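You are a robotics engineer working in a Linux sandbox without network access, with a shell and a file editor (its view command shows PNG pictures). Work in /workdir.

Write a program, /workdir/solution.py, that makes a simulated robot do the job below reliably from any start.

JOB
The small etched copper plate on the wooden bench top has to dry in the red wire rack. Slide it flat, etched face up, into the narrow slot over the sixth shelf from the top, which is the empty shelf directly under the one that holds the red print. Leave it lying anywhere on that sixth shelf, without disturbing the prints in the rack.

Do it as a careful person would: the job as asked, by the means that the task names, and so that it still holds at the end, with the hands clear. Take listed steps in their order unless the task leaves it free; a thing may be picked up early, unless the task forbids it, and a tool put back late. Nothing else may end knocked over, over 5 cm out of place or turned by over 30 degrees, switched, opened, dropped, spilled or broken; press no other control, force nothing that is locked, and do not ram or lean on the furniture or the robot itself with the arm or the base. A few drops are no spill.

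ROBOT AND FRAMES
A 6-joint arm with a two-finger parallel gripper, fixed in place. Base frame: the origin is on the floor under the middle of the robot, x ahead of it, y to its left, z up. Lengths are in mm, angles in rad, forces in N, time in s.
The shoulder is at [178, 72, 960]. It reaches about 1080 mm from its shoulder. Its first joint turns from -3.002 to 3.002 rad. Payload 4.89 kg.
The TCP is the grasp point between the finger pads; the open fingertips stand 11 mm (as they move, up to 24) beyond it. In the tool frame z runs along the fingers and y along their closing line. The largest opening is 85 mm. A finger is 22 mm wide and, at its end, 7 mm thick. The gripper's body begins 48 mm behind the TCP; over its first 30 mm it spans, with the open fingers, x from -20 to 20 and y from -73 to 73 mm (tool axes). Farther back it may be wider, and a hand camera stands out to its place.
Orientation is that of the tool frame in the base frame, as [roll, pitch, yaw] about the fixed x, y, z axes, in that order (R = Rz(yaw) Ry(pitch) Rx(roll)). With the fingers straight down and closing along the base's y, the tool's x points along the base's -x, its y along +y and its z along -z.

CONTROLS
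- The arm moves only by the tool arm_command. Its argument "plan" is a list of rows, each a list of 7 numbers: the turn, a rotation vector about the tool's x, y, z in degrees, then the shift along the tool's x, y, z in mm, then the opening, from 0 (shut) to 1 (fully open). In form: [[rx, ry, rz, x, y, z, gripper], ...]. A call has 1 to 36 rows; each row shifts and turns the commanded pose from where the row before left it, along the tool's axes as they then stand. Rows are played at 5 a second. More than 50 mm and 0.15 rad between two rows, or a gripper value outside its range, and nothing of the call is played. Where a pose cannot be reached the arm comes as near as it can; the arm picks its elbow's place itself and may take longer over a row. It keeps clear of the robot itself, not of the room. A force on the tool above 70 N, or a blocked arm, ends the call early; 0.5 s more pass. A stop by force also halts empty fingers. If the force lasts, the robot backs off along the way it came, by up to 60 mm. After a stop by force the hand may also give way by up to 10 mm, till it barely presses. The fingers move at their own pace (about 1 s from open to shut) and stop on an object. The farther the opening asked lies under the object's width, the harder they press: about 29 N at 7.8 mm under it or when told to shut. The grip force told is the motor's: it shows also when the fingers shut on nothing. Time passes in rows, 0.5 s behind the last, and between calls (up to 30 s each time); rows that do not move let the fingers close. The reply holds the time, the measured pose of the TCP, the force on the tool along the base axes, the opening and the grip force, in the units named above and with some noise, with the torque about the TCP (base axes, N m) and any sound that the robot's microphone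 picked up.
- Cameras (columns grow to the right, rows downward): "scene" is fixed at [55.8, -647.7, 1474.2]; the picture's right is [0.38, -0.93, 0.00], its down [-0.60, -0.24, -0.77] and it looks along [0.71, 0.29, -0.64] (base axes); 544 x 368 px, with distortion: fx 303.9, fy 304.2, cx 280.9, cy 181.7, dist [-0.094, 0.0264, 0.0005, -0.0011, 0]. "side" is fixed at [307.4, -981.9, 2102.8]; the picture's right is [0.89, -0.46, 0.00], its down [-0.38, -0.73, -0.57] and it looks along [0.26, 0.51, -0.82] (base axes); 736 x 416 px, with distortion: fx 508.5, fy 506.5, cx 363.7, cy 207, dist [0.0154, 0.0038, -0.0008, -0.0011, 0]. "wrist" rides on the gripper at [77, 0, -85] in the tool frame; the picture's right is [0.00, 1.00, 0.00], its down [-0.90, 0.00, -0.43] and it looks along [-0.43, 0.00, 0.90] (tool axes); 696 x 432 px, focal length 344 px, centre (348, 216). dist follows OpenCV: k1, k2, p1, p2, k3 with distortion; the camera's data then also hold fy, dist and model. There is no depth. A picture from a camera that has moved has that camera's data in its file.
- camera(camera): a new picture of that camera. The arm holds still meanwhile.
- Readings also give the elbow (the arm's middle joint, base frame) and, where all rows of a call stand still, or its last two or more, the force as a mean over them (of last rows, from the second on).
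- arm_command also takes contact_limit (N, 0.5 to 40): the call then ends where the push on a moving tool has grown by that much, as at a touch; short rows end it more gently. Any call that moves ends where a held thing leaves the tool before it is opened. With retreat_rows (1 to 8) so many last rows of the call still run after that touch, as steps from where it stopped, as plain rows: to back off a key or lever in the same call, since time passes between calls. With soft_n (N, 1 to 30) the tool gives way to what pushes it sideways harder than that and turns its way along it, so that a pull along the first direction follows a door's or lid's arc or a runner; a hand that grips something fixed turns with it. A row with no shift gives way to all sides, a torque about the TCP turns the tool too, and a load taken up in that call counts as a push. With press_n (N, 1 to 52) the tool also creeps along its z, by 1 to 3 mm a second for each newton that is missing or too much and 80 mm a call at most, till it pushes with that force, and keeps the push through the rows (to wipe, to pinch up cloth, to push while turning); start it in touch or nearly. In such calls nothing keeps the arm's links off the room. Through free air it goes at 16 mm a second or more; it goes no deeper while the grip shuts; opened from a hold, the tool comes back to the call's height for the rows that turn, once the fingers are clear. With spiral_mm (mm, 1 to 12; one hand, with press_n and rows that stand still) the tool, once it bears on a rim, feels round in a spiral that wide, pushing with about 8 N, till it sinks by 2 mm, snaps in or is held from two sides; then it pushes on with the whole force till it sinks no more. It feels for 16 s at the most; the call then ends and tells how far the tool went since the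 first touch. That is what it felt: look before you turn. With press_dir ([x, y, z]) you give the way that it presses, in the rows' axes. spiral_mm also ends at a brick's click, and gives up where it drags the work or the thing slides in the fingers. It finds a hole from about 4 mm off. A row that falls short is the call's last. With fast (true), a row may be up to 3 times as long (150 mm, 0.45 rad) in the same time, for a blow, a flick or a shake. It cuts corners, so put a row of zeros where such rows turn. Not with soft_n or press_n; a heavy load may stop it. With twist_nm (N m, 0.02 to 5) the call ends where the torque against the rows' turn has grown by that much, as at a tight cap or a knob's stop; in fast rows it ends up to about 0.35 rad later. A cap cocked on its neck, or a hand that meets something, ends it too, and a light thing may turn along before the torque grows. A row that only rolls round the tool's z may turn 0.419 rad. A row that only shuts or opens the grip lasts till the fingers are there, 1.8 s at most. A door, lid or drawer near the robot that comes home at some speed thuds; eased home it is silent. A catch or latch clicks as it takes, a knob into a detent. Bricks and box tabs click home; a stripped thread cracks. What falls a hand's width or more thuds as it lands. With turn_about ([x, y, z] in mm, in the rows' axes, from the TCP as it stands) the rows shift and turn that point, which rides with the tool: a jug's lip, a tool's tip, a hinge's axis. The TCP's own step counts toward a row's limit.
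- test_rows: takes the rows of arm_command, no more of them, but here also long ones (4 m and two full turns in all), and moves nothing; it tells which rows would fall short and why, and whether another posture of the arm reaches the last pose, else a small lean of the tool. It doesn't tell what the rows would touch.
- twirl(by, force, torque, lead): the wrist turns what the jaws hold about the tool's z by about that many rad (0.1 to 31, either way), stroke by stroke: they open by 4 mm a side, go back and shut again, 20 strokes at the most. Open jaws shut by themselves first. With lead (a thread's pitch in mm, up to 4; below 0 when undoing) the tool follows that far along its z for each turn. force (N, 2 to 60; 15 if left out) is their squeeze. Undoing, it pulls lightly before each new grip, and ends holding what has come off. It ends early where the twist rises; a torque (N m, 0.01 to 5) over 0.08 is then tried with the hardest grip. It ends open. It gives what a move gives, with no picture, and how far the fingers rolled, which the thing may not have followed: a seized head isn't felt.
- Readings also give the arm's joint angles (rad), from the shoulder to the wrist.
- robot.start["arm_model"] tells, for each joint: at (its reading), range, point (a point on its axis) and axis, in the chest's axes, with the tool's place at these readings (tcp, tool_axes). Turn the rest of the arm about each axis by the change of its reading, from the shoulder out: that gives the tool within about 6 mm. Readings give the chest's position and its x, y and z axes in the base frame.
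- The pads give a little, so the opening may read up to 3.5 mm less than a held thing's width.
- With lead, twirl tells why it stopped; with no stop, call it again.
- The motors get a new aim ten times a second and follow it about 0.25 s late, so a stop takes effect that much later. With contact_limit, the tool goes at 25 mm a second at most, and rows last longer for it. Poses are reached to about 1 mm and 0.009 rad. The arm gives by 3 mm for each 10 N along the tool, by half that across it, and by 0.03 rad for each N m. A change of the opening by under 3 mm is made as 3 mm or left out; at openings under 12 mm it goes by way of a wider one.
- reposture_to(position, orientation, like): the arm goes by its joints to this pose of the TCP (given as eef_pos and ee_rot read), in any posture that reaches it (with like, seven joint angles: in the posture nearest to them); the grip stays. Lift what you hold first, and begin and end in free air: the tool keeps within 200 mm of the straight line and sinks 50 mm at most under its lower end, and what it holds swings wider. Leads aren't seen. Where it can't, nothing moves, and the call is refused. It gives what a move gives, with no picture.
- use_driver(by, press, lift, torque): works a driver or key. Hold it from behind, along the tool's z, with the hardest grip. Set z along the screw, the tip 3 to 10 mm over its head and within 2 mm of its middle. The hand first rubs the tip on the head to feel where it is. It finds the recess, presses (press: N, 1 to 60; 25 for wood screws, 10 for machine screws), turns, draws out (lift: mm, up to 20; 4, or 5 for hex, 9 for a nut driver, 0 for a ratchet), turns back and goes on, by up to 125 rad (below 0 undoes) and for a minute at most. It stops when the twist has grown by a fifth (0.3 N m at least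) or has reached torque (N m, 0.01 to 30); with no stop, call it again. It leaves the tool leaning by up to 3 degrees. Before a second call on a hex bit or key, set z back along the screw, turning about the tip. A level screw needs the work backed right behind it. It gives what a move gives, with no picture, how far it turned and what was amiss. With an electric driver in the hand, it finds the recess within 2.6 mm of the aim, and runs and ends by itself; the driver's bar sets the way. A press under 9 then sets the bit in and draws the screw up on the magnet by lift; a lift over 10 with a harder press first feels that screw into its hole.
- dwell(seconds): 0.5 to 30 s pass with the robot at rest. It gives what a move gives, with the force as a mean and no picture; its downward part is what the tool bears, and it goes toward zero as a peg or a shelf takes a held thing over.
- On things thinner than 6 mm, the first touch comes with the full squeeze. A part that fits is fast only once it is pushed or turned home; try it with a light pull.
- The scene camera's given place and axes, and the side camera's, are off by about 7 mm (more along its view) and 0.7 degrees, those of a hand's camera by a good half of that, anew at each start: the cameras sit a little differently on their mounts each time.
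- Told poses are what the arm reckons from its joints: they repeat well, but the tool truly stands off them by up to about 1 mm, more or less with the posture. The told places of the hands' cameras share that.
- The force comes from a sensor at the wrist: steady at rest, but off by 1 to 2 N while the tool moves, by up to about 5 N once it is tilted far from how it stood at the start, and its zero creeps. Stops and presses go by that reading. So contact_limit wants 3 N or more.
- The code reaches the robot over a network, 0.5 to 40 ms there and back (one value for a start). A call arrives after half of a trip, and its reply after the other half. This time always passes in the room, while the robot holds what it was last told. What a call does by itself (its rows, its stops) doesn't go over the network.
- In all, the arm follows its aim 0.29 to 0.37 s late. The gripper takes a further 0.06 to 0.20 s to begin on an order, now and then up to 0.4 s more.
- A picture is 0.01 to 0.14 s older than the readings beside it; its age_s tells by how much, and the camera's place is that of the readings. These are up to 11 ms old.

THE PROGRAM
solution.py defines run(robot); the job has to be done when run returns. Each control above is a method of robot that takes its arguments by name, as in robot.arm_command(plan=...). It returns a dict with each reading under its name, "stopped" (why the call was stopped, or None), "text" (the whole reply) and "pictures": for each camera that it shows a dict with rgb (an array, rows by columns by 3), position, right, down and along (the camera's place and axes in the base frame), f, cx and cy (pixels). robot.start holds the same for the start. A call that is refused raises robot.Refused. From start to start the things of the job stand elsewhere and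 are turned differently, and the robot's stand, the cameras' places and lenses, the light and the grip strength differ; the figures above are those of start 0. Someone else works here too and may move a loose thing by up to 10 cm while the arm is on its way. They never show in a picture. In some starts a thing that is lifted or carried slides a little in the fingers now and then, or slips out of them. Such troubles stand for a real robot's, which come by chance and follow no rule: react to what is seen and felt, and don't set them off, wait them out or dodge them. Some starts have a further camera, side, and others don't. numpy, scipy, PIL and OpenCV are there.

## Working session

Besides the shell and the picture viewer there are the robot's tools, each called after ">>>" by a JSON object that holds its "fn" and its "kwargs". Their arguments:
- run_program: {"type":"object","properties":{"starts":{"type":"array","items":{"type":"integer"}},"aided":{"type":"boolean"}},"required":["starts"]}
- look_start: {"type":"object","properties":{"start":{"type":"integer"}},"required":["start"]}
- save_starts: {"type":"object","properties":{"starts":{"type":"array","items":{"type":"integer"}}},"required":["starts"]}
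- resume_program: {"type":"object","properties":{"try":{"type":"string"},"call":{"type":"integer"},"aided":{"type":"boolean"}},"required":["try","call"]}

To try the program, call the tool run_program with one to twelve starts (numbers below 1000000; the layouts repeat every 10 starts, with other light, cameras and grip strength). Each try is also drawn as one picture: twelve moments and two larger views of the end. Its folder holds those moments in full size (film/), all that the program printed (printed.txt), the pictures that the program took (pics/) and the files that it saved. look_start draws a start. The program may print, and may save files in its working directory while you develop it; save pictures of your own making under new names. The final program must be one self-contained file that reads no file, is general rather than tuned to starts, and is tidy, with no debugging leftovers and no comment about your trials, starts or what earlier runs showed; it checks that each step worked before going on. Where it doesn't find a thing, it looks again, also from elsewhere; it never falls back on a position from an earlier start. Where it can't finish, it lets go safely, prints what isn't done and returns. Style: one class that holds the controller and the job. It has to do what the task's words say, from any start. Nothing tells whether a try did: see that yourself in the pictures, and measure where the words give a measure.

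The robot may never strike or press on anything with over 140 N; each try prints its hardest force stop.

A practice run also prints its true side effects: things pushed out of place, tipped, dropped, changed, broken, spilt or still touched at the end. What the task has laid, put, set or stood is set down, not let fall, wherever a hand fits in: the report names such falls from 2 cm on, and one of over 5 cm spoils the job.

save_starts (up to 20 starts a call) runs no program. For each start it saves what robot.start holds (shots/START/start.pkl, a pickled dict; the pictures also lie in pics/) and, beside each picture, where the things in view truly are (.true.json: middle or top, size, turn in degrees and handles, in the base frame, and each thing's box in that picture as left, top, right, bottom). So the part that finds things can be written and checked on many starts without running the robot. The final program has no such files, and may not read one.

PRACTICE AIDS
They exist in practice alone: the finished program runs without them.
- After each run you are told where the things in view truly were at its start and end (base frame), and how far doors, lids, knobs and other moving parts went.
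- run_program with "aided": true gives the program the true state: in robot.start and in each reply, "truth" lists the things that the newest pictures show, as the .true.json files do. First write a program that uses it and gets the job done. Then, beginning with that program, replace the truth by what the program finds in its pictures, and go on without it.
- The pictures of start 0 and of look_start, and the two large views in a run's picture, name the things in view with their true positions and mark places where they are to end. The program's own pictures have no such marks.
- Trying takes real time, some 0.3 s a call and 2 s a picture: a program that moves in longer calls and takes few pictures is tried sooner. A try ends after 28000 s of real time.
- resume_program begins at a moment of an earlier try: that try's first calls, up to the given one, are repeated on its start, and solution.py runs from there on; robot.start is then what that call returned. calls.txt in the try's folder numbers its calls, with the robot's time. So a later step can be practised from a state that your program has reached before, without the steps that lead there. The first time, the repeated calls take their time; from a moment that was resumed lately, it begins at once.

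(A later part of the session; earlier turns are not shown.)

```bash
cd /workdir; cat dev/core.py
```

```text
"""Put the etched copper plate on the sixth shelf of the red drying rack.

The plate is wider than the jaws and too thin to pinch off the bench, so the shut
fingers slide it part way over the end of the bench, where it is taken by its faces.
It is carried flat into the slot, set down, and slid in until it lies wholly on the
shelf. Lengths are in mm, angles in rad, and all places in the base frame.
"""
from types import SimpleNamespace

import cv2
import numpy as np
from scipy import ndimage, optimize, signal, spatial
from scipy.sparse import csgraph
from scipy.spatial.transform import Rotation

UP = np.array([0.0, 0.0, 1.0])


class PlateJob:
    """The arm's controller, its vision and the job."""

    PLATE = np.array([100.0, 130.0])
    THICKNESS = 3.0
    SHELF_NUMBER = 6
    BAR_RADIUS = 4.0
    INSET = 17.0        # the plate is taken with its middle this far inside the bench's end
    SLANT = 0.3         # and with the fingers this far off square to that end, to spare the wrist
    HOME_DEPTH = 20.0   # the whole plate is to lie this far behind the face of the shelf's front bar
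    DEEPEST = 44.0      # the fingertips go no farther into the slot

    TIP = np.array([11.0, 7.0, 24.0])       # a corner of the shut fingertips, in the tool frame
    CAMERA = np.array([77.0, 0.0, -85.0])
    WRIST = 242.0                           # from the TCP back to the wrist's axis
    # Balls that wrap the camera and the knuckles of the shut hand: x, y, z and radius.
    HAND = np.array([[77, 0, -85, 42], [0, 30, -40, 30], [0, -30, -40, 30], [0, 35, -80, 38], [0, -35, -80, 38]])
    # An open finger in the wrist picture, with a margin, in focal lengths from the centre.
    FINGER_OUTLINE = np.array([[0.29, 0.11], [0.5, 0.11], [0.78, 0.43], [1.05, 0.5], [1.05, 0.66],
                               [0.45, 0.66], [0.29, 0.35]])

    def __init__(self, robot):
        self.robot = robot
        self.reply = robot.start
        self.opening = 1.0
        self.pivot = np.array([*robot.start["arm_model"]["point"][0][:2], 0.0])
        self.rack = None
        self.bench = None
        self.clutter = None     # points of what stands on the bench
        self.plate_top = None   # the felt height of the plate's face on the bench
        self.way_back = []      # poses that lead a held plate back to the bench

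    # ---------------------------------------------------------------- geometry

    @staticmethod
    def heading(angle):
        return np.array([np.cos(angle), np.sin(angle), 0.0])

    @staticmethod
    def turn(angle):
        return Rotation.from_euler("z", angle).as_matrix()

    @staticmethod
    def angle_of(vector):
        return float(np.arctan2(vector[1], vector[0]))

    @staticmethod
    def hanging(angle, lean=0.0):
        """Tool axes with the fingers down, leaning towards `angle`; the camera is behind them."""
        return Rotation.from_euler("xyz", [np.pi, lean, angle + np.pi]).as_matrix()

    @staticmethod
    def level(angle, dip=0.0):
        """Tool axes with the fingers along `angle`, one over the other; the camera is to their right."""
        return Rotation.from_euler("xyz", [-np.pi / 2 - dip, 0.0, angle - np.pi / 2]).as_matrix()

    def point(self, frame, ahead=0.0, left=0.0, up=0.0):
        """A point given from a frame, which is a place and an angle about the vertical."""
        return frame.place + self.turn(frame.angle) @ [ahead, left, up]

    def within(self, frame, points):
        """How far points lie ahead of, left of and over a frame."""
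        return (points - frame.place) @ self.turn(frame.angle)

    def grid(self, centre, reach, cell, angle):
        """A level square of points round `centre`; its first index runs along `angle`."""
        steps = np.arange(-reach, reach + cell / 2, cell)
        return (centre + steps[:, None, None] * self.heading(angle)
                + steps[None, :, None] * self.heading(angle + np.pi / 2))

    def lookout(self, bearing, radius, height, lean):
        return self.pivot + radius * self.heading(bearing) + height * UP, self.hanging(bearing, lean)

    # ------------------------------------------------------------------ motion

    @property
    def tcp(self):
        return np.array(self.reply["eef_pos"], float)

    @property
    def axes(self):
        return Rotation.from_euler("xyz", self.reply["ee_rot"]).as_matrix()

    @property
    def bearing(self):
        return self.angle_of(self.tcp - self.pivot)

    def rows(self, way, step, swivel):
        """Rows that lead through the poses of `way`, each a place and tool axes."""
        place, axes, rows = self.tcp, self.axes, []
        for goal, goal_axes in way:
            twist = Rotation.from_matrix(axes.T @ goal_axes).as_rotvec()
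            count = int(max(np.linalg.norm(goal - place) / step, np.linalg.norm(twist) / swivel)) + 1
            for _ in range(count):
                shift = axes.T @ (goal - place) / count
                rows.append([*np.degrees(twist / count).tolist(), *shift.tolist(), self.opening])
                axes = axes @ Rotation.from_rotvec(twist / count).as_matrix()
            place = goal
        return rows

    def reachable(self, way):
        sparse_way = way[::-(len(way) // 30 + 1)][::-1]
        return "would fall short" not in self.robot.test_rows(plan=self.rows(sparse_way, np.inf, np.inf))

    def follow(self, way, step=45.0, swivel=0.14, **options):
        """Go through the poses of `way`; tell whether that went without a stop."""
        rows = self.rows(way, step, swivel)
        for first in range(0, len(rows), 36):
            self.reply = self.robot.arm_command(plan=rows[first:first + 36], **options)
            if self.reply["stopped"]:
                return False
        return True

    def move(self, way, step=45.0, swivel=0.14, **options):
        """Go through the poses of `way`, which has to be free."""
        if not self.follow(way, step, swivel, **options) or np.linalg.norm(self.tcp - way[-1][0]) > 20:
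            raise RuntimeError("the arm did not get where it was sent")

    def feel(self, goal, axes, step=2.0):
        """Creep towards `goal`; tell whether the hand met something, twice at the same place."""
        back, met = (self.tcp - goal) / np.linalg.norm(self.tcp - goal), np.inf
        for _ in range(6):
            if self.follow([(goal, axes)], step, contact_limit=4):
                return False
            if np.linalg.norm(self.tcp - met) < 2:
                return True
            met = self.tcp
            self.follow([(met + 4 * back, axes)])
        return False

    def set_opening(self, opening):
        self.opening = opening
        self.reply = self.robot.arm_command(plan=[[0, 0, 0, 0, 0, 0, opening]] * 2)

    def slide(self, shifts, axes, force, step):
        """Bear down on what the fingertips touch, and slide it through shifts from where it lies."""
        press = dict(press_n=force, press_dir=(axes.T @ -UP).tolist())
        self.reply = self.robot.arm_command(plan=[[0, 0, 0, 0, 0, 0, self.opening]] * 3, **press)
        self.follow([(self.tcp + shift, self.axes) for shift in shifts], step, **press)

    def arc(self, goal, goal_axes):
        """Poses that lead to a goal by swinging round the first joint."""
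        ends = [self.tcp - self.pivot, goal - self.pivot]
        polar = np.array([[self.angle_of(p), np.hypot(*p[:2]), p[2]] for p in ends])
        first = self.turn(-polar[0, 0]) @ self.axes
        twist = Rotation.from_matrix(first.T @ self.turn(-polar[1, 0]) @ goal_axes).as_rotvec()
        way = []
        for t in np.linspace(0, 1, int(abs(polar[1, 0] - polar[0, 0]) / 0.1) + 2)[1:]:
            bearing, radius, height = polar[0] + t * (polar[1] - polar[0])
            way.append((self.pivot + radius * self.heading(bearing) + height * UP,
                        self.turn(bearing) @ first @ Rotation.from_rotvec(t * twist).as_matrix()))
        return way

    def clear_of_rack(self, way):
        if self.rack is None:
            return True
        hand = self.within(self.rack, np.array([place - back * axes[:, 2] for place, axes in way
                                                for back in (0, self.WRIST / 2, self.WRIST)]))
        return np.hypot(hand[:, 0].clip(max=0), (abs(hand[:, 1]) - self.rack.width / 2).clip(0)).min() > 90

    def swing(self, poses):
        """Swing to the first of `poses` that is in reach and clear of the rack; tell whether there was one."""
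        for pose in poses:
            way = self.arc(*pose)
            if self.clear_of_rack(way) and self.reachable(way):
                self.move(way)
                return True
        return False

    def change_posture(self, angle=None):
        """Flip the wrist in free air: to level fingers along `angle`, or else back to hanging ones."""
        stand = SimpleNamespace(place=self.pivot, angle=max(self.rack.angle - np.pi / 2, -1.5))
        wrist, outward = self.point(stand, 220, 134, 1200), stand.angle + 1.2
        upright = self.point(stand, 320, 134, 1060), self.hanging(stand.angle)

        def fan(first, last):
            return [(wrist + self.WRIST * self.heading(a), self.level(a)) for a in np.linspace(first, last, 8)]

        def flip(pose, wrist_joints):
            self.reply = self.robot.reposture_to(
                position=pose[0].tolist(), orientation=Rotation.from_matrix(pose[1]).as_euler("xyz").tolist(),
                like=[stand.angle, -0.6, 0.0, 2.3, *wrist_joints])

        if angle is None:
            self.move(fan(self.angle_of(self.axes[:, 2]), outward))
            flip(upright, [1.7, np.pi / 2, 0.0])
        else:
            self.move(self.arc(*upright))
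            flip(fan(outward, angle)[0], [0.1, -0.4, np.pi / 2])
            self.move(fan(outward, angle))
        if (self.reply["joint angles"][5] > 0) != (angle is None):
            raise RuntimeError("the wrist did not flip")

    # ---------------------------------------------------------------- pictures

    def snap(self):
        """A wrist picture, taken with the fingers wide open."""
        if self.reply["grip_width"] < 83:
            self.set_opening(1.0)
        return self.prepare(self.robot.camera(camera="wrist")["pictures"]["wrist"])

    def prepare(self, picture):
        """A picture with its logarithmic colours, its redness and the mask of what the fingers leave free."""
        view = dict(picture)
        view["axes"] = np.array([view["right"], view["down"], view["along"]], float)
        view["colour"] = np.log(cv2.GaussianBlur(view["rgb"].astype(np.float32), (0, 0), 0.7) + 8)
        red, yellow = self.tints(view["colour"])
        view["redness"] = red - np.maximum(yellow, 0)
        view["free"] = np.ones(red.shape, np.uint8)
        cv2.fillPoly(view["free"], [np.int32(self.FINGER_OUTLINE * [side, 1] * view["f"] + [view["cx"], view["cy"]])
                                    for side in (1, -1)], 0)
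        return view

    @staticmethod
    def tints(colour):
        """Red over green, and green over blue."""
        return colour[..., 0] - colour[..., 1], colour[..., 1] - colour[..., 2]

    @staticmethod
    def sample(view, points, layer="colour"):
        """A layer of a view at a grid of points, and which of the points the view shows."""
        local = np.float32((points - view["position"]) @ view["axes"].T)
        depth = np.maximum(local[..., 2], 1e-3)
        column = np.float32(np.clip(view["cx"] - 0.5 + view["f"] * local[..., 0] / depth, -9, 9999))
        row = np.float32(np.clip(view["cy"] - 0.5 + view["f"] * local[..., 1] / depth, -9, 9999))
        return (cv2.remap(view[layer], column, row, cv2.INTER_LINEAR, borderMode=cv2.BORDER_REPLICATE),
                cv2.remap(view["free"], column, row, cv2.INTER_NEAREST) > 0)

    @staticmethod
    def shifted(image, cells, axis):
        """The image as read so many cells farther along an axis."""
        return ndimage.shift(image, -cells * np.eye(2)[axis], order=0)

    @staticmethod
    def peak(scores, points, angle):
        """The frame at the best of the scores."""
        best = np.unravel_index(np.argmax(scores), scores.shape)
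        return SimpleNamespace(score=scores[best], place=points[best], angle=angle)

    @staticmethod
    def best(fits):
        return max(fits, key=lambda fit: fit.score)

    # -------------------------------------------------------- finding the rack

    @staticmethod
    def red_rays(view):
        """Directions in which a view shows thin red things."""
        ridge = cv2.morphologyEx(view["redness"], cv2.MORPH_TOPHAT, np.ones((15, 15), np.uint8))
        row, column = np.nonzero((ridge > 0.22) & (view["redness"] > 0.17) & (view["free"] > 0))
        return np.column_stack([(column + 0.5 - view["cx"]) / view["f"], (row + 0.5 - view["cy"]) / view["f"],
                                np.ones(len(row))]) @ view["axes"]

    def rack_bearing(self, views):
        """The direction in which most thin red things stand."""
        bearings = []
        for view in views:
            rays = self.red_rays(view)
            spread = np.hypot(rays[:, 0], rays[:, 1])
            rays = (rays / spread[:, None])[rays[:, 2] > -1.7 * spread]
            points = view["position"] + 400 * rays - self.pivot
            bearings += np.arctan2(points[:, 1], points[:, 0]).tolist()
        bearings = np.array(bearings)
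        if len(bearings) < 500:
            return None
        counts, edges = np.histogram(bearings, 72, (-np.pi, np.pi))
        most = edges[np.argmax(ndimage.gaussian_filter1d(counts.astype(float), 3, mode="wrap"))]
        return float(np.mean(np.percentile(bearings[abs(bearings - most) < 0.7], [5, 95])))

    def rack_front(self, views, bearing):
        """The upright plane in which the shelves' front bars line up, as a frame on the floor."""
        bundles = [self.red_rays(view) for view in views]

        def slopes(angle):
            return [rays[:, 2] / np.maximum(rays @ self.heading(angle), 0.1) for rays in bundles]

        def sharpness(angle):
            return sum(np.sum(np.histogram(slope, 400, (-1, 1))[0] ** 2.0) for slope in slopes(angle))

        angles = bearing + np.arange(-0.6, 0.6, 0.004)
        facing = angles[np.argmax(ndimage.gaussian_filter1d([sharpness(angle) for angle in angles], 3))]
        normal, rises = self.heading(facing), slopes(facing)

        def agreement(foot):
            total = 0
            for view, rise in zip(views, rises):
                heights = view["position"][2] + normal @ (foot - view["position"]) * rise
                counts = np.histogram(heights, 700, (500, 1900))[0].astype(float)
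                counts = ndimage.gaussian_filter1d(counts, 1) - ndimage.gaussian_filter1d(counts, 8)
                total += counts / (np.linalg.norm(counts) + 1)
            return np.linalg.norm(total)

        feet = np.multiply(views[0]["position"], [1, 1, 0]) + np.arange(180, 800, 2.0)[:, None] * normal
        return SimpleNamespace(place=max(feet, key=agreement), angle=facing)
< truncated lines 314-480 >
...40):
                axes = self.hanging(self.bench.angle - np.pi / 4, lean)
                yield self.point(self.bench, ahead, left, height - lower - self.bench.place[2]) - axes @ self.CAMERA, axes

    def find_plate(self):
        """Look over the bench from several sides: measure its corner, the plate and what else stands there."""
        spots = np.array([[0, -25, 1270], [10, -170, 1245], [150, -40, 1245], [90, -120, 1200]])
        for shift in ([0, 0, 0], [-30, -70, 20], [40, 30, -20]):
            views = [self.snap() for spot in spots + shift if self.swing(self.overhead(*spot))]
            if len(views) < 3:
                continue
            bench = self.best(self.corner_fit(views, self.point(self.bench, 150, -150, up), 280, 4, self.bench.angle)
                              for up in range(-120, 121, 10))
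            bench = self.best(self.corner_fit(views, self.point(bench, 150, -150, up), 200, 2, bench.angle + turn)
                              for up in range(-8, 9, 4) for turn in np.linspace(-0.03, 0.03, 7))
            if bench.score < 0.25:
                continue
            self.bench = bench
            plate = self.plate_in(views, self.point(bench, 190, -230, self.THICKNESS), 260)
            if plate.score > 0.6:
                self.clutter = self.raised_points(views, self.point(bench, 250, -250))
                return plate
        raise RuntimeError("the plate was not found on the bench")

    # ------------------------------------------ sliding the plate to the edge

    def route(self, plate, goal):
        """Points that lead the plate's middle to `goal`, on the bench and clear of the clutter."""
        lattice = self.grid(self.point(self.bench, 250, -250, self.THICKNESS), 280, 10, self.bench.angle)
        nodes = np.vstack([plate.place, goal, lattice.reshape(-1, 3)])
        offsets = self.within(plate, nodes)[:, None, :2] - self.within(plate, self.clutter)[:, :2]
        room = np.linalg.norm((abs(offsets) - self.PLATE / 2).clip(0), axis=-1).min(1, initial=np.inf)
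        ahead, left, _ = self.within(self.bench, nodes).T
        brink = np.maximum(50 - ahead, 0) + np.maximum(left + self.INSET, 0)
        costs = 1 + (np.maximum(45 - room, 0) / 6) ** 2 + brink ** 2
        tree = spatial.KDTree(nodes)
        links = tree.sparse_distance_matrix(tree, 25, output_type="coo_matrix")
        links.data *= costs[links.row] + costs[links.col]
        onward = csgraph.dijkstra(links.tocsr(), indices=1, return_predecessors=True)[1]
        path = [0]
        while path[-1] > 1 or len(path) == 1:
            path.append(onward[path[-1]])
        if path[-1] < 0:
            raise RuntimeError("there is no way to the bench's end")
        return nodes[path]

    def pressing_axes(self, path):
        """Tool axes with which the shut fingers can follow `path` while the hand clears the clutter."""
        bearing = self.angle_of(path[0] - self.pivot)
        options = []
        for lean in (0.0, 0.2, 0.35, 0.5):
            for twist in np.linspace(-1.5, 1.5, 7):
                axes = self.hanging(bearing, lean) @ self.turn(twist)
                balls = path[:, None] + (self.HAND[:, :3] - self.TIP[2] * UP) @ axes.T
                gaps = np.linalg.norm(balls[:, :, None] - self.clutter, axis=-1) - self.HAND[:, 3:]
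                options.append((gaps.min(initial=25) - 3 * abs(twist) - 40 * lean, axes))
        for _, axes in sorted(options, key=lambda option: -option[0]):
            places = np.vstack([path[0] + 120 * UP, path]) - self.TIP[2] * axes[:, 2]
            if self.reachable([(place, axes) for place in places]):
                return axes
        raise RuntimeError("the plate is out of reach")

    def drag(self, path):
        """Press the shut fingers on the plate's middle and slide it along `path`."""
        axes = self.pressing_axes(path)
        touch = path[0] - self.TIP[2] * axes[:, 2]
        self.opening = 0.0
        self.move([(touch + 120 * UP, axes)])
        self.set_opening(0.0)
        self.move([(touch + 25 * UP, axes)], 25)
        if not self.feel(touch - 20 * UP, axes, 3):
            raise RuntimeError("the fingers felt no plate")
        shifts = path - path[0]
        if len(path) > 1:
            # The plate lags behind the hand by the arm's give.
            shifts[-1] += 3 * (path[-1] - path[-2]) / np.linalg.norm(path[-1] - path[-2])
        self.slide(shifts, axes, 12, 8)
        self.plate_top = self.tcp[2] - self.TIP @ abs(axes[2])
        self.move([(self.tcp + 125 * UP, axes)], 25)

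    def look_down(self, plate):
        """The plate as seen from close over where it should be, or None."""
        self.opening = 1.0
        if not self.swing((plate.place + 145 * UP, self.hanging(self.bench.angle - np.pi / 4, lean))
                          for lean in (0.0, 0.2, 0.4, 0.6)):
            raise RuntimeError("the plate is out of reach")
        seen = self.plate_in([self.snap()], plate.place, 100)
        return seen if seen.score > 0.6 else None

    def bring_to_edge(self):
        """Slide the plate till it juts out over the bench's end; give it as it then lies."""
        plate, touched = self.find_plate(), False
        for _ in range(10):
            expected, plate = plate, self.look_down(plate)
            if plate is None:
                plate, touched = self.find_plate(), False
                continue
            if np.linalg.norm(plate.place - expected.place) > 25:
                touched = False
                continue
            ahead, left, _ = self.within(self.bench, plate.place)
            if touched and abs(left + self.INSET) < 5 and 70 < ahead < 170:
                return plate
            path = self.route(plate, self.point(self.bench, np.clip(ahead, 90, 150), -self.INSET, self.THICKNESS))
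            if not touched:
                # Keep off the brink till a look has shown that the plate follows the fingers.
                near_brink = self.within(self.bench, path)[:, 1] > -85
                path = path[:max(np.argmax(near_brink), 1)]
            self.drag(path)
            plate.place, touched = path[-1], True
        raise RuntimeError("the plate did not come to the bench's end")

    # ---------------------------------------------------- carrying the plate

    def weight(self):
        self.reply = self.robot.dwell(seconds=0.5)
        return -self.reply["contact_force"][2]

    @property
    def holding(self):
        return self.opening == 0 and self.reply["grip_width"] > 0.8

    def pick_up(self, plate):
        """Take the plate by its faces where it juts out, and lift it; tell whether it is held."""
        angle = self.bench.angle - np.pi / 2 + self.SLANT
        self.change_posture(angle)
        aslant = self.level(angle, 0.55)
        self.move([(plate.place - 190 * aslant[:, 2], aslant)])
        seen = self.plate_in([self.snap()], plate.place, 100)
        if seen.score > 0.5 and np.linalg.norm(seen.place - plate.place) > 25:
            return False
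        axes, forward = self.level(angle), self.heading(angle)
        inset = -self.within(self.bench, plate.place)[1]
        at_edge = plate.place - forward * (self.TIP[2] + (inset + self.TIP[0] * np.sin(self.SLANT)) / np.cos(self.SLANT))
        at_edge[2] = self.plate_top - 0.5
        self.opening = 0.3
        self.move([(at_edge - 95 * forward + 40 * UP, axes), (at_edge - 95 * forward, axes)], 30)
        self.move([(at_edge - 15 * forward, axes)], 15)
        if self.feel(at_edge + 14 * forward, axes):
            grip = self.tcp - 3 * forward
            grip[2] = at_edge[2]
            self.move([(grip, axes)])
            unloaded = self.weight()
            self.set_opening(0.0)
            self.way_back = [(grip, axes)]
            self.follow([(grip + 12 * UP, axes)], 4)
            if self.weight() - unloaded > 1.5 or self.holding:
                return True
        self.let_go()
        return False

    def carry_in(self):
        """Carry the plate flat into the slot, over the shelf; tell whether it is still held."""
        axes, height = self.level(self.rack.angle), 26
        lifted = np.append(self.tcp[:2], self.rack.place[2] + height), self.way_back[0][1]
        halfway = self.level((self.rack.angle + self.angle_of(lifted[1][:, 2])) / 2)
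        beside = self.within(self.rack, lifted[0])[1] + 120
        for left in (0, 50, -50, 100):
            way = [lifted, (self.point(self.rack, -175, beside, height), halfway),
                   (self.point(self.rack, -170, left, height), axes),
                   (self.point(self.rack, -self.TIP[2] - 22, left, height), axes)]
            if self.reachable(way):
                break
        else:
            raise RuntimeError("the slot is out of reach")
        for pose, step in zip(way, (15, 25, 25, 12)):
            arrived = self.follow([pose], step, 0.06)
            if not self.holding:
                return False
            if not arrived:
                raise RuntimeError("the plate met something on its way")
            self.way_back.append(pose)
        return True

    def set_down(self):
        """Lay the plate on the shelf as far in as the lower finger lets it go, and let go."""
        over, axes = self.way_back[-1]
        inward = axes[:, 2]
        if not self.feel(over - 40 * UP, axes):
            raise RuntimeError("the plate felt no shelf")
        rest = self.tcp[2]
        for height in (rest + 1.5, rest - 1.5, rest - 4):
            start = np.append(over[:2], height)
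            self.move([(start, axes)], 10)
            if self.feel(start + 36 * inward, axes):
                break
        else:
            raise RuntimeError("the lower finger felt no front bar")
        rest = min(rest, height)
        self.rack.place = self.point(self.rack, self.within(self.rack, self.tcp)[0] + self.TIP[2], 0,
                                     rest - self.THICKNESS / 2 - self.rack.place[2])
        self.move([(np.append(self.tcp[:2], rest) - 1.5 * inward, axes)])
        self.way_back = []
        self.let_go()

    def let_go(self):
        """Take a held plate back to the bench; open the level fingers and draw them back."""
        if self.holding and self.way_back:
            self.follow(self.way_back[::-1], 12, 0.06)
        self.way_back = []
        self.set_opening(0.25)
        self.follow([(self.tcp - 95 * self.heading(self.angle_of(self.axes[:, 2])), self.axes)], 15)

    # --------------------------------------------- sliding the plate home

    def look_in(self, left):
        """The plate as it lies on the shelf, placed by the front bar in the same picture."""
        for aside, dip in ((0, 0.4), (40, 0.3), (-40, 0.48)):
            axes = self.level(self.rack.angle, dip)
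            self.opening = 1.0
            self.move([(self.point(self.rack, 65, left + aside) - 200 * axes[:, 2], axes)])
            view = self.snap()
            bar = self.point(self.rack, self.BAR_RADIUS, left, -self.BAR_RADIUS)
            redness, seen = self.sample(view, self.grid(bar, 250, 1, self.rack.angle)[215:286], "redness")
            profile = ndimage.gaussian_filter1d(np.percentile(redness * seen, 88, axis=1), 4)
            plate = self.plate_in([view], self.point(self.rack, 60, left, self.THICKNESS), 70)
            plate.place = plate.place - (np.argmax(profile) - 35) * self.heading(self.rack.angle)
            if plate.score > 0.4:
                return plate
        raise RuntimeError("the plate is not seen on the shelf")

    def push_edge(self, left, depth):
        """Push the plate by its outer edge, with level fingers, as far as the front bar."""
        axes = self.level(self.rack.angle)
        first, last = (self.point(self.rack, ahead - self.TIP[2], left, -1) for ahead in (min(depth, -40) - 35, -1))
        self.opening = 0.0
        self.move([(first - 20 * axes[:, 2], axes)], 25)
        self.set_opening(0.0)
        self.move([(first, axes)])
        self.follow([(last, axes)], 5, contact_limit=10)
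        self.move([(first, axes)], 20)

    def stroke(self, left, first, last):
        """Press the fingertips on the plate at one depth in the slot, and slide it to another."""
        axes = self.level(self.rack.angle, 0.21)

        def tip_at(depth, height):
            return self.point(self.rack, depth, left, self.THICKNESS + height) - axes @ (self.TIP * [0, 1, 1])

        self.opening = 0.0
        self.move([(tip_at(-80, 14), axes)], 25)
        self.set_opening(0.0)
        self.move([(tip_at(first, 10), axes)], 15)
        if self.feel(tip_at(first, -8), axes):
            self.slide([(last - first) * self.heading(self.rack.angle)], axes, 10, 3)
        self.move([(self.tcp + 12 * UP - 2 * axes[:, 2], axes)])
        self.move([(tip_at(-80, 14), axes)], 15)

    def push_home(self):
        """Work the plate in until all of it lies behind the front bar."""
        left = self.within(self.rack, self.tcp)[1]
        for _ in range(9):
            plate = self.look_in(left)
            left = self.within(self.rack, plate.place)[1]
            points = self.grid(plate.place, 90, 1, self.rack.angle)
            covered = (abs(self.within(plate, points)[..., :2]) < self.PLATE / 2).all(-1)
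            depths = np.where(covered, self.within(self.rack, points)[..., 0], np.inf).min(0)
            if depths.min() > self.HOME_DEPTH:
                return
            # For each lane of a fingertip's width, where the plate begins under its middle and at the nearest.
            nearest = ndimage.minimum_filter1d(depths, 23)
            lanes = [lane for lane in range(45, 136) if nearest[lane] > -10]
            if 90 not in lanes:
                self.push_edge(left, depths.min())
                continue
            lane = min(lanes, key=lambda k: max(depths[k - 6:k + 7].max(), 6) + 0.1 * abs(k - 90))
            first = np.clip(depths[lane - 6:lane + 7].max() + 9, 14, self.DEEPEST - 6)
            self.stroke(left + lane - 90, first, self.DEEPEST)
        raise RuntimeError("the plate does not lie wholly on the shelf")

    # ----------------------------------------------------------------- the job

    def shelve(self):
        self.find_bench(self.find_rack())
        for _ in range(4):
            if self.pick_up(self.bring_to_edge()) and self.carry_in():
                self.set_down()
                self.push_home()
                return
            self.way_back = []
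            self.move([(self.tcp + 150 * UP, self.axes)])
            self.opening = 1.0
            self.change_posture()
        raise RuntimeError("the plate did not stay in the fingers")

    def run(self):
        try:
            self.shelve()
            print("The plate lies on the sixth shelf.")
        except (RuntimeError, self.robot.Refused) as trouble:
            if self.holding and self.way_back:
                self.let_go()
            print(f"Not done: {trouble}.")


def run(robot):
    PlateJob(robot).run()
```

```bash
cd /workdir; cat dev/hook.py; cat runs/012_start50/out.txt | cut -c1-220
```

```text
import pickle as _pk, time as _tm
_F=open('out.txt','w'); _LOG=[]
def _P(*a): print(*a,file=_F,flush=True)
np.set_printoptions(precision=1,suppress=True,linewidth=200)
class _Spy:
    def __init__(s,r): s._r=r; s.start=r.start; s.Refused=r.Refused; s.n=0
    def __getattr__(s,name):
        f=getattr(s._r,name)
        def g(**kw):
            s.n+=1
            try: l=f(**kw)
            except s._r.Refused as e: _P(s.n,name,'REFUSED',e); raise
            if name=='camera': _LOG.append(dict(l['pictures']['wrist'],n=s.n)); _P(s.n,'pic',len(_LOG)-1)
            elif name=='test_rows':
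                if 'would fall short' in l: _P(s.n,'test short:',l['text'][:160].replace('\n',' '))
            else: _P(s.n,name[:4],len(kw.get('plan',[])),[k for k in kw if k in('press_n','contact_limit')] or '','t',l['time'],'p',l['eef_pos'],'F',l['contact_force'],'w',l['grip_width'],l['finger_force'],'q',np.round(l['joint angles'],2).tolist(),(l['stopped'] or '')[:110],('SOUND '+str(l['sound'])) if l.get('sound') else '','OUT OF REACH' if 'out of reach' in l['text'] else '')
            for t in l.get('truth') or []:
                if name=='camera' and t['name']=='etched plate': _P('      truth',t['centre'],t['yaw'],t['tilt'])
            return l
        return g
def _wrap(name):
    f=getattr(PlateJob,name)
    def g(self,*a,**k):
        if name not in ('plate_in','rack_bearing','measure_rack','raised_points'): _P('>>',name,*[np.round(x,1) if isinstance(x,(float,np.ndarray)) and np.size(x)<7 else '' for x in a])
        r=f(self,*a,**k)
        if isinstance(r,SimpleNamespace): _P('<<',name,{k:np.round(v,3).tolist() for k,v in vars(r).items()})
        elif isinstance(r,(bool,float,np.bool_)) or name=='measure_rack': _P('<<',name,r)
        if name=='find_plate': _P('   bench',{k:np.round(v,3).tolist() for k,v in vars(self.bench).items()},len(self.clutter)); _LOG[-1]['clutter']=self.clutter
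        if name=='find_bench': _P('   rough',{k:np.round(v,3).tolist() for k,v in vars(self.bench).items()})
        if name=='set_down': _P('   felt rack',self.rack.place)
        return r
    setattr(PlateJob,name,g)
for _n in 'rack_bearing measure_rack find_bench find_plate plate_in look_down drag change_posture pick_up carry_in set_down let_go look_in push_edge stroke'.split(): _wrap(_n)
def run(robot):
    try: PlateJob(_Spy(robot)).run()
    finally: _pk.dump(_LOG,open('log.pkl','wb'))
2 arm_ 10  t 2.7 p [331.6, 280.0, 1170.2] F [-0.4, -0.6, -0.5] w 85.2 0.0 q [0.31, -0.58, 0.0, 2.06, 1.89, 1.36, -0.45]   
3 pic 0
      truth [517.0, -641.0, 881.0] 64.0 0
5 arm_ 9  t 5.2 p [449.6, -0.8, 1170.4] F [-0.4, -0.2, -1.1] w 85.2 0.1 q [-0.49, -0.58, 0.0, 2.06, 1.89, 1.36, -0.45]   
6 pic 1
      truth [517.0, -641.0, 881.0] 64.0 0
8 arm_ 8  t 7.6 p [333.2, -280.2, 1170.7] F [-0.3, -0.2, -1.0] w 85.2 0.1 q [-1.28, -0.57, 0.0, 2.06, 1.89, 1.37, -0.44]   
9 pic 2
      truth [517.0, -641.0, 881.0] 64.0 0
<< rack_bearing 0.020512256180620053
11 arm_ 9  t 10.2 p [459.5, 9.3, 1130.0] F [-2.0, -1.0, -2.3] w 85.2 0.0 q [-0.81, -0.84, 0.0, 2.65, 2.76, 0.84, -0.44]   
12 pic 3
      truth [517.0, -641.0, 881.0] 64.0 0
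14 arm_ 3  t 11.6 p [459.6, 8.0, 1235.2] F [-1.7, -0.6, -3.0] w 85.2 0.0 q [-0.81, -0.88, 0.0, 2.38, 2.47, 0.84, -0.44]   
15 pic 4
      truth [517.0, -641.0, 881.0] 64.0 0
17 arm_ 3  t 12.9 p [459.5, 8.3, 1329.9] F [-2.1, -0.8, -2.5] w 85.2 0.0 q [-0.94, -0.89, 0.0, 2.29, 2.57, 0.65, -0.33]   
18 pic 5
      truth [517.0, -641.0, 881.0] 64.0 0
20 arm_ 7  t 15.1 p [460.1, 7.9, 1129.9] F [-0.9, -0.4, -1.1] w 85.2 0.0 q [-0.45, -0.55, 0.0, 2.16, 2.02, 1.37, -0.43]   
<< measure_rack {'place': [650.519, 22.828, 980.0], 'angle': -0.011, 'width': 534.0}
>> find_bench 
22 arm_ 9  t 18.5 p [370.0, -326.1, 1130.0] F [-0.8, 0.2, -0.6] w 85.2 0.1 q [-1.17, -0.31, 0.0, 1.96, 1.92, 1.47, -0.35]   
23 pic 6
      truth [517.0, -641.0, 881.0] 64.0 0
   rough {'score': 0.606, 'place': [417.826, -384.527, 900.0], 'angle': -0.011}
>> find_plate
25 arm_ 5  t 20.4 p [473.9, -467.2, 1188.9] F [-0.1, 0.2, 0.1] w 85.2 0.1 q [-1.06, 0.26, 0.0, 1.17, 1.48, 1.57, -0.26]   
26 pic 7
      truth [517.0, -641.0, 881.0] 64.0 0
28 arm_ 4  t 22.0 p [482.6, -613.0, 1164.2] F [0.2, 0.6, -0.1] w 85.2 0.1 q [-1.16, 0.6, 0.0, 0.74, 1.39, 1.55, -0.35]   
29 pic 8
      truth [517.0, -641.0, 881.0] 64.0 0
31 arm_ 6  t 23.9 p [623.5, -484.8, 1164.7] F [0.1, 0.3, -0.2] w 85.2 0.0 q [-0.89, 0.59, 0.0, 0.75, 1.39, 1.57, -0.09]   
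32 pic 9
      truth [517.0, -641.0, 881.0] 64.0 0
34 arm_ 4  t 25.4 p [563.8, -563.5, 1118.7] F [0.2, 0.0, 0.0] w 85.2 0.0 q [-1.02, 0.61, 0.0, 0.84, 1.5, 1.56, -0.23]   
35 pic 10
      truth [517.0, -641.0, 881.0] 64.0 0
<< plate_in {'score': 0.948, 'place': [511.718, -635.428, 893.0], 'angle': 1.11}
<< find_plate {'score': 0.948, 'place': [511.718, -635.428, 893.0], 'angle': 1.11}
   bench {'score': 0.566, 'place': [426.204, -394.131, 890.0], 'angle': -0.001} 995
>> look_down 
37 arm_ 4  t 35.2 p [512.0, -635.8, 1038.4] F [0.2, 0.1, 0.0] w 85.2 0.0 q [-1.13, 0.7, 0.0, 0.87, 1.58, 1.57, -0.34]   
38 pic 11
      truth [517.0, -641.0, 881.0] 64.0 0
<< plate_in {'score': 0.943, 'place': [513.545, -637.368, 893.0], 'angle': 1.11}
<< look_down {'score': 0.943, 'place': [513.545, -637.368, 893.0], 'angle': 1.11}
>> drag 
40 arm_ 2  t 37.5 p [512.9, -637.0, 1036.6] F [0.1, -0.1, 0.0] w 0.0 31.5 q [-1.13, 0.72, 0.0, 0.86, 1.57, 1.57, -0.18]   
41 arm_ 2  t 38.6 p [512.9, -637.0, 1036.6] F [0.3, -0.1, 0.0] w 0.0 31.3 q [-1.13, 0.72, 0.0, 0.86, 1.57, 1.57, -0.18]   
42 arm_ 4  t 40.1 p [513.2, -637.9, 942.2] F [-0.1, 0.0, 0.0] w 0.0 31.3 q [-1.13, 0.75, 0.0, 1.05, 1.8, 1.57, -0.18]   
43 arm_ 16 ['contact_limit'] t 43.6 p [513.3, -638.1, 907.3] F [-0.1, -0.1, 0.5] w 0.0 34.2 q [-1.13, 0.77, 0.0, 1.1, 1.87, 1.57, -0.17] stopped in row 15: the force on the tool changed by as much as was asked; the comma
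44 arm_ 1  t 44.5 p [513.4, -638.0, 911.1] F [-0.1, 0.0, -0.2] w 0.0 32.0 q [-1.13, 0.77, 0.0, 1.09, 1.86, 1.57, -0.17]   
45 arm_ 5 ['contact_limit'] t 45.8 p [513.3, -637.9, 907.1] F [0.0, -0.6, 1.6] w 0.0 34.0 q [-1.12, 0.78, 0.0, 1.09, 1.86, 1.58, -0.17] stopped in row 4: the force on the tool changed by as much as was asked; the command
46 arm_ 3 ['press_n'] t 47.1 p [513.3, -637.8, 907.0] F [-1.2, 2.4, 11.6] w 0.0 33.6 q [-1.12, 0.77, 0.0, 1.09, 1.87, 1.58, -0.17]   
47 arm_ 23 ['press_n'] t 52.4 p [516.6, -494.8, 907.1] F [-0.6, -6.5, 13.2] w 0.0 34.1 q [-1.02, 0.52, 0.0, 1.53, 2.05, 1.58, -0.07]   
48 arm_ 5  t 54.1 p [517.0, -491.9, 1025.3] F [-0.2, 0.2, -0.4] w 0.0 31.4 q [-1.02, 0.43, 0.0, 1.35, 1.76, 1.57, -0.07]   
>> look_down 
50 arm_ 2  t 55.2 p [515.8, -495.0, 1038.5] F [-0.2, 0.3, -0.4] w 73.5 0.0 q [-1.03, 0.42, 0.0, 1.32, 1.74, 1.57, -0.24]   
51 arm_ 2  t 56.3 p [516.2, -494.9, 1038.5] F [-0.2, 0.1, -0.3] w 84.9 0.1 q [-1.03, 0.42, 0.0, 1.32, 1.74, 1.57, -0.24]   
52 pic 12
      truth [520.0, -499.0, 881.0] 64.0 0
<< plate_in {'score': 0.946, 'place': [516.507, -495.605, 893.0], 'angle': 1.11}
<< look_down {'score': 0.946, 'place': [516.507, -495.605, 893.0], 'angle': 1.11}
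>> drag 
54 arm_ 1  t 58.3 p [516.6, -495.5, 1036.8] F [0.1, -0.1, 0.2] w 0.0 35.3 q [-1.03, 0.42, 0.0, 1.32, 1.75, 1.57, -0.2]   
55 arm_ 2  t 59.4 p [516.5, -495.5, 1036.8] F [0.1, 0.0, 0.2] w 0.0 35.0 q [-1.03, 0.42, 0.0, 1.32, 1.75, 1.57, -0.2]   
56 arm_ 4  t 60.9 p [516.6, -495.8, 942.2] F [0.2, -0.1, 0.2] w 0.0 35.5 q [-1.03, 0.49, 0.0, 1.48, 1.97, 1.57, -0.2]   
57 arm_ 16 ['contact_limit'] t 64.4 p [516.6, -495.7, 907.2] F [0.2, -0.3, 0.9] w 0.0 33.8 q [-1.03, 0.52, 0.0, 1.52, 2.05, 1.57, -0.2] stopped in row 15: the force on the tool changed by as much as was asked; the comman
58 arm_ 1  t 65.3 p [516.5, -495.5, 911.4] F [0.0, 0.0, -0.2] w 0.0 35.1 q [-1.03, 0.52, 0.0, 1.52, 2.04, 1.57, -0.2]   
59 arm_ 5 ['contact_limit'] t 66.6 p [516.6, -495.7, 907.2] F [0.2, -0.2, 0.3] w 0.0 33.7 q [-1.03, 0.52, 0.0, 1.52, 2.05, 1.57, -0.2] stopped in row 4: the force on the tool changed by as much as was asked; the commande
60 arm_ 3 ['press_n'] t 67.9 p [516.6, -495.7, 907.1] F [-1.6, 2.3, 12.8] w 0.0 33.8 q [-1.03, 0.52, 0.0, 1.52, 2.05, 1.57, -0.2]   
61 arm_ 14 ['press_n'] t 71.4 p [516.5, -411.4, 907.2] F [0.3, -5.9, 11.7] w 0.0 33.9 q [-0.95, 0.39, 0.0, 1.72, 2.13, 1.57, -0.13]   
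62 arm_ 6  t 73.3 p [515.8, -409.3, 1025.7] F [0.0, 0.1, -0.1] w 0.0 35.3 q [-0.95, 0.29, 0.0, 1.54, 1.82, 1.57, -0.12]   
>> look_down 
64 arm_ 1  t 74.8 p [516.7, -411.5, 1038.0] F [0.0, 0.3, -0.4] w 85.2 0.1 q [-0.95, 0.28, 0.0, 1.51, 1.79, 1.57, -0.17]   
65 pic 13
      truth [520.0, -416.0, 881.0] 63.0 0
<< plate_in {'score': 0.954, 'place': [516.174, -412.154, 893.0], 'angle': 1.095}
<< look_down {'score': 0.954, 'place': [516.174, -412.154, 893.0], 'angle': 1.095}
>> pick_up 
>> change_posture -1.3
66 arm_ 8  t 77.4 p [217.0, -310.1, 1058.8] F [-0.1, 0.0, -0.4] w 85.2 0.1 q [-1.5, -0.41, 0.0, 2.11, 1.7, 1.56, -0.0]   
67 repo 0  t 80.4 p [440.6, -281.2, 1199.2] F [-2.5, -0.2, -2.7] w 85.2 0.0 q [-1.5, -0.41, 0.0, 2.11, 0.13, -0.37, 1.57]   
68 arm_ 8  t 82.7 p [280.3, -441.1, 1200.5] F [-2.0, 1.1, -2.0] w 85.2 0.1 q [-1.51, -0.41, 0.0, 2.11, 0.13, -1.33, 1.57]   
69 arm_ 8  t 85.0 p [469.1, -257.3, 993.0] F [-1.2, 0.5, -1.4] w 85.2 0.1 q [-0.56, 0.11, 0.0, 1.95, -0.2, -2.17, 2.0]   
70 pic 14
      truth [520.0, -416.0, 881.0] 63.0 0
<< plate_in {'score': 0.81, 'place': [506.624, -401.381, 893.0], 'angle': 1.08}
71 arm_ 6  t 87.1 p [475.4, -277.7, 882.9] F [-2.4, 0.9, -1.5] w 25.7 0.1 q [-0.53, 0.42, 0.0, 2.34, 1.19, -2.3, 1.57]   
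72 arm_ 6  t 89.0 p [497.6, -353.5, 882.7] F [-2.4, 1.2, -1.9] w 25.7 0.1 q [-0.68, 0.48, 0.0, 2.22, 1.13, -2.17, 1.57]   
73 arm_ 15 ['contact_limit'] t 92.2 p [504.5, -374.2, 882.4] F [-2.7, 1.5, -1.9] w 25.7 0.1 q [-0.7, 0.5, 0.0, 2.18, 1.11, -2.14, 1.57] stopped in row 13: the force on the tool changed by as much as was asked; the comman
74 arm_ 1  t 93.1 p [503.1, -370.7, 882.3] F [-2.4, 0.7, -2.0] w 25.7 0.0 q [-0.7, 0.49, 0.0, 2.19, 1.12, -2.14, 1.57]   
75 arm_ 6 ['contact_limit'] t 94.6 p [505.0, -374.3, 882.5] F [-2.3, 0.9, -1.8] w 25.7 0.1 q [-0.71, 0.49, 0.0, 2.18, 1.11, -2.13, 1.57] stopped in row 5: the force on the tool changed by as much as was asked; the comman
76 arm_ 1  t 95.5 p [503.5, -371.3, 882.4] F [-2.3, 1.2, -1.8] w 25.7 0.1 q [-0.7, 0.5, 0.0, 2.2, 1.13, -2.13, 1.57]   
77 dwel 0  t 96.5 p [503.5, -371.3, 882.3] F [-2.5, 1.2, -1.9] w 25.7 0.0 q [-0.7, 0.5, 0.0, 2.2, 1.13, -2.13, 1.57]   
78 arm_ 2  t 98.1 p [503.6, -371.1, 881.9] F [-2.5, 1.2, -1.9] w 2.8 39.7 q [-0.7, 0.5, 0.0, 2.19, 1.12, -2.15, 1.57]   
79 arm_ 4  t 99.6 p [503.9, -372.0, 895.1] F [-2.6, 0.9, -6.0] w 2.8 39.3 q [-0.7, 0.46, 0.0, 2.19, 1.08, -2.13, 1.58]   
80 dwel 0  t 100.6 p [503.9, -372.0, 895.4] F [-2.2, 0.9, -5.7] w 2.8 39.3 q [-0.7, 0.46, 0.0, 2.19, 1.08, -2.13, 1.58]   
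<< pick_up True
>> carry_in
81 test short: would fall short: row 3 (row 3: the arm would meet the robot's body; short by 144.0 mm and 0.332 rad; another posture of the arm reaches the last pose)
82 test short: would fall short: row 3, 4 (row 3: the arm would meet the robot's body; short by 192.0 mm and 0.384 rad; another posture of the arm reaches the last pose)
83 test short: would fall short: row 3 (row 3: the arm would meet the robot's body; short by 84.0 mm and 0.227 rad; another posture of the arm reaches the last pose)
84 test short: would fall short: row 3 (row 3: the arm would meet the robot's body; short by 234.0 mm and 0.384 rad; another posture of the arm reaches the last pose)
>> let_go
85 arm_ 2  t 101.8 p [504.5, -371.1, 882.6] F [-2.4, 0.7, -5.0] w 2.8 40.0 q [-0.7, 0.5, 0.0, 2.19, 1.12, -2.14, 1.56]   
86 arm_ 2  t 103.2 p [504.5, -371.1, 882.5] F [-2.6, 0.8, -2.0] w 20.8 0.0 q [-0.7, 0.5, 0.0, 2.19, 1.12, -2.14, 1.56]   
87 arm_ 7  t 105.3 p [475.8, -280.1, 883.7] F [-2.1, 0.6, -2.0] w 20.8 0.2 q [-0.54, 0.43, 0.0, 2.34, 1.2, -2.3, 1.56]   
```

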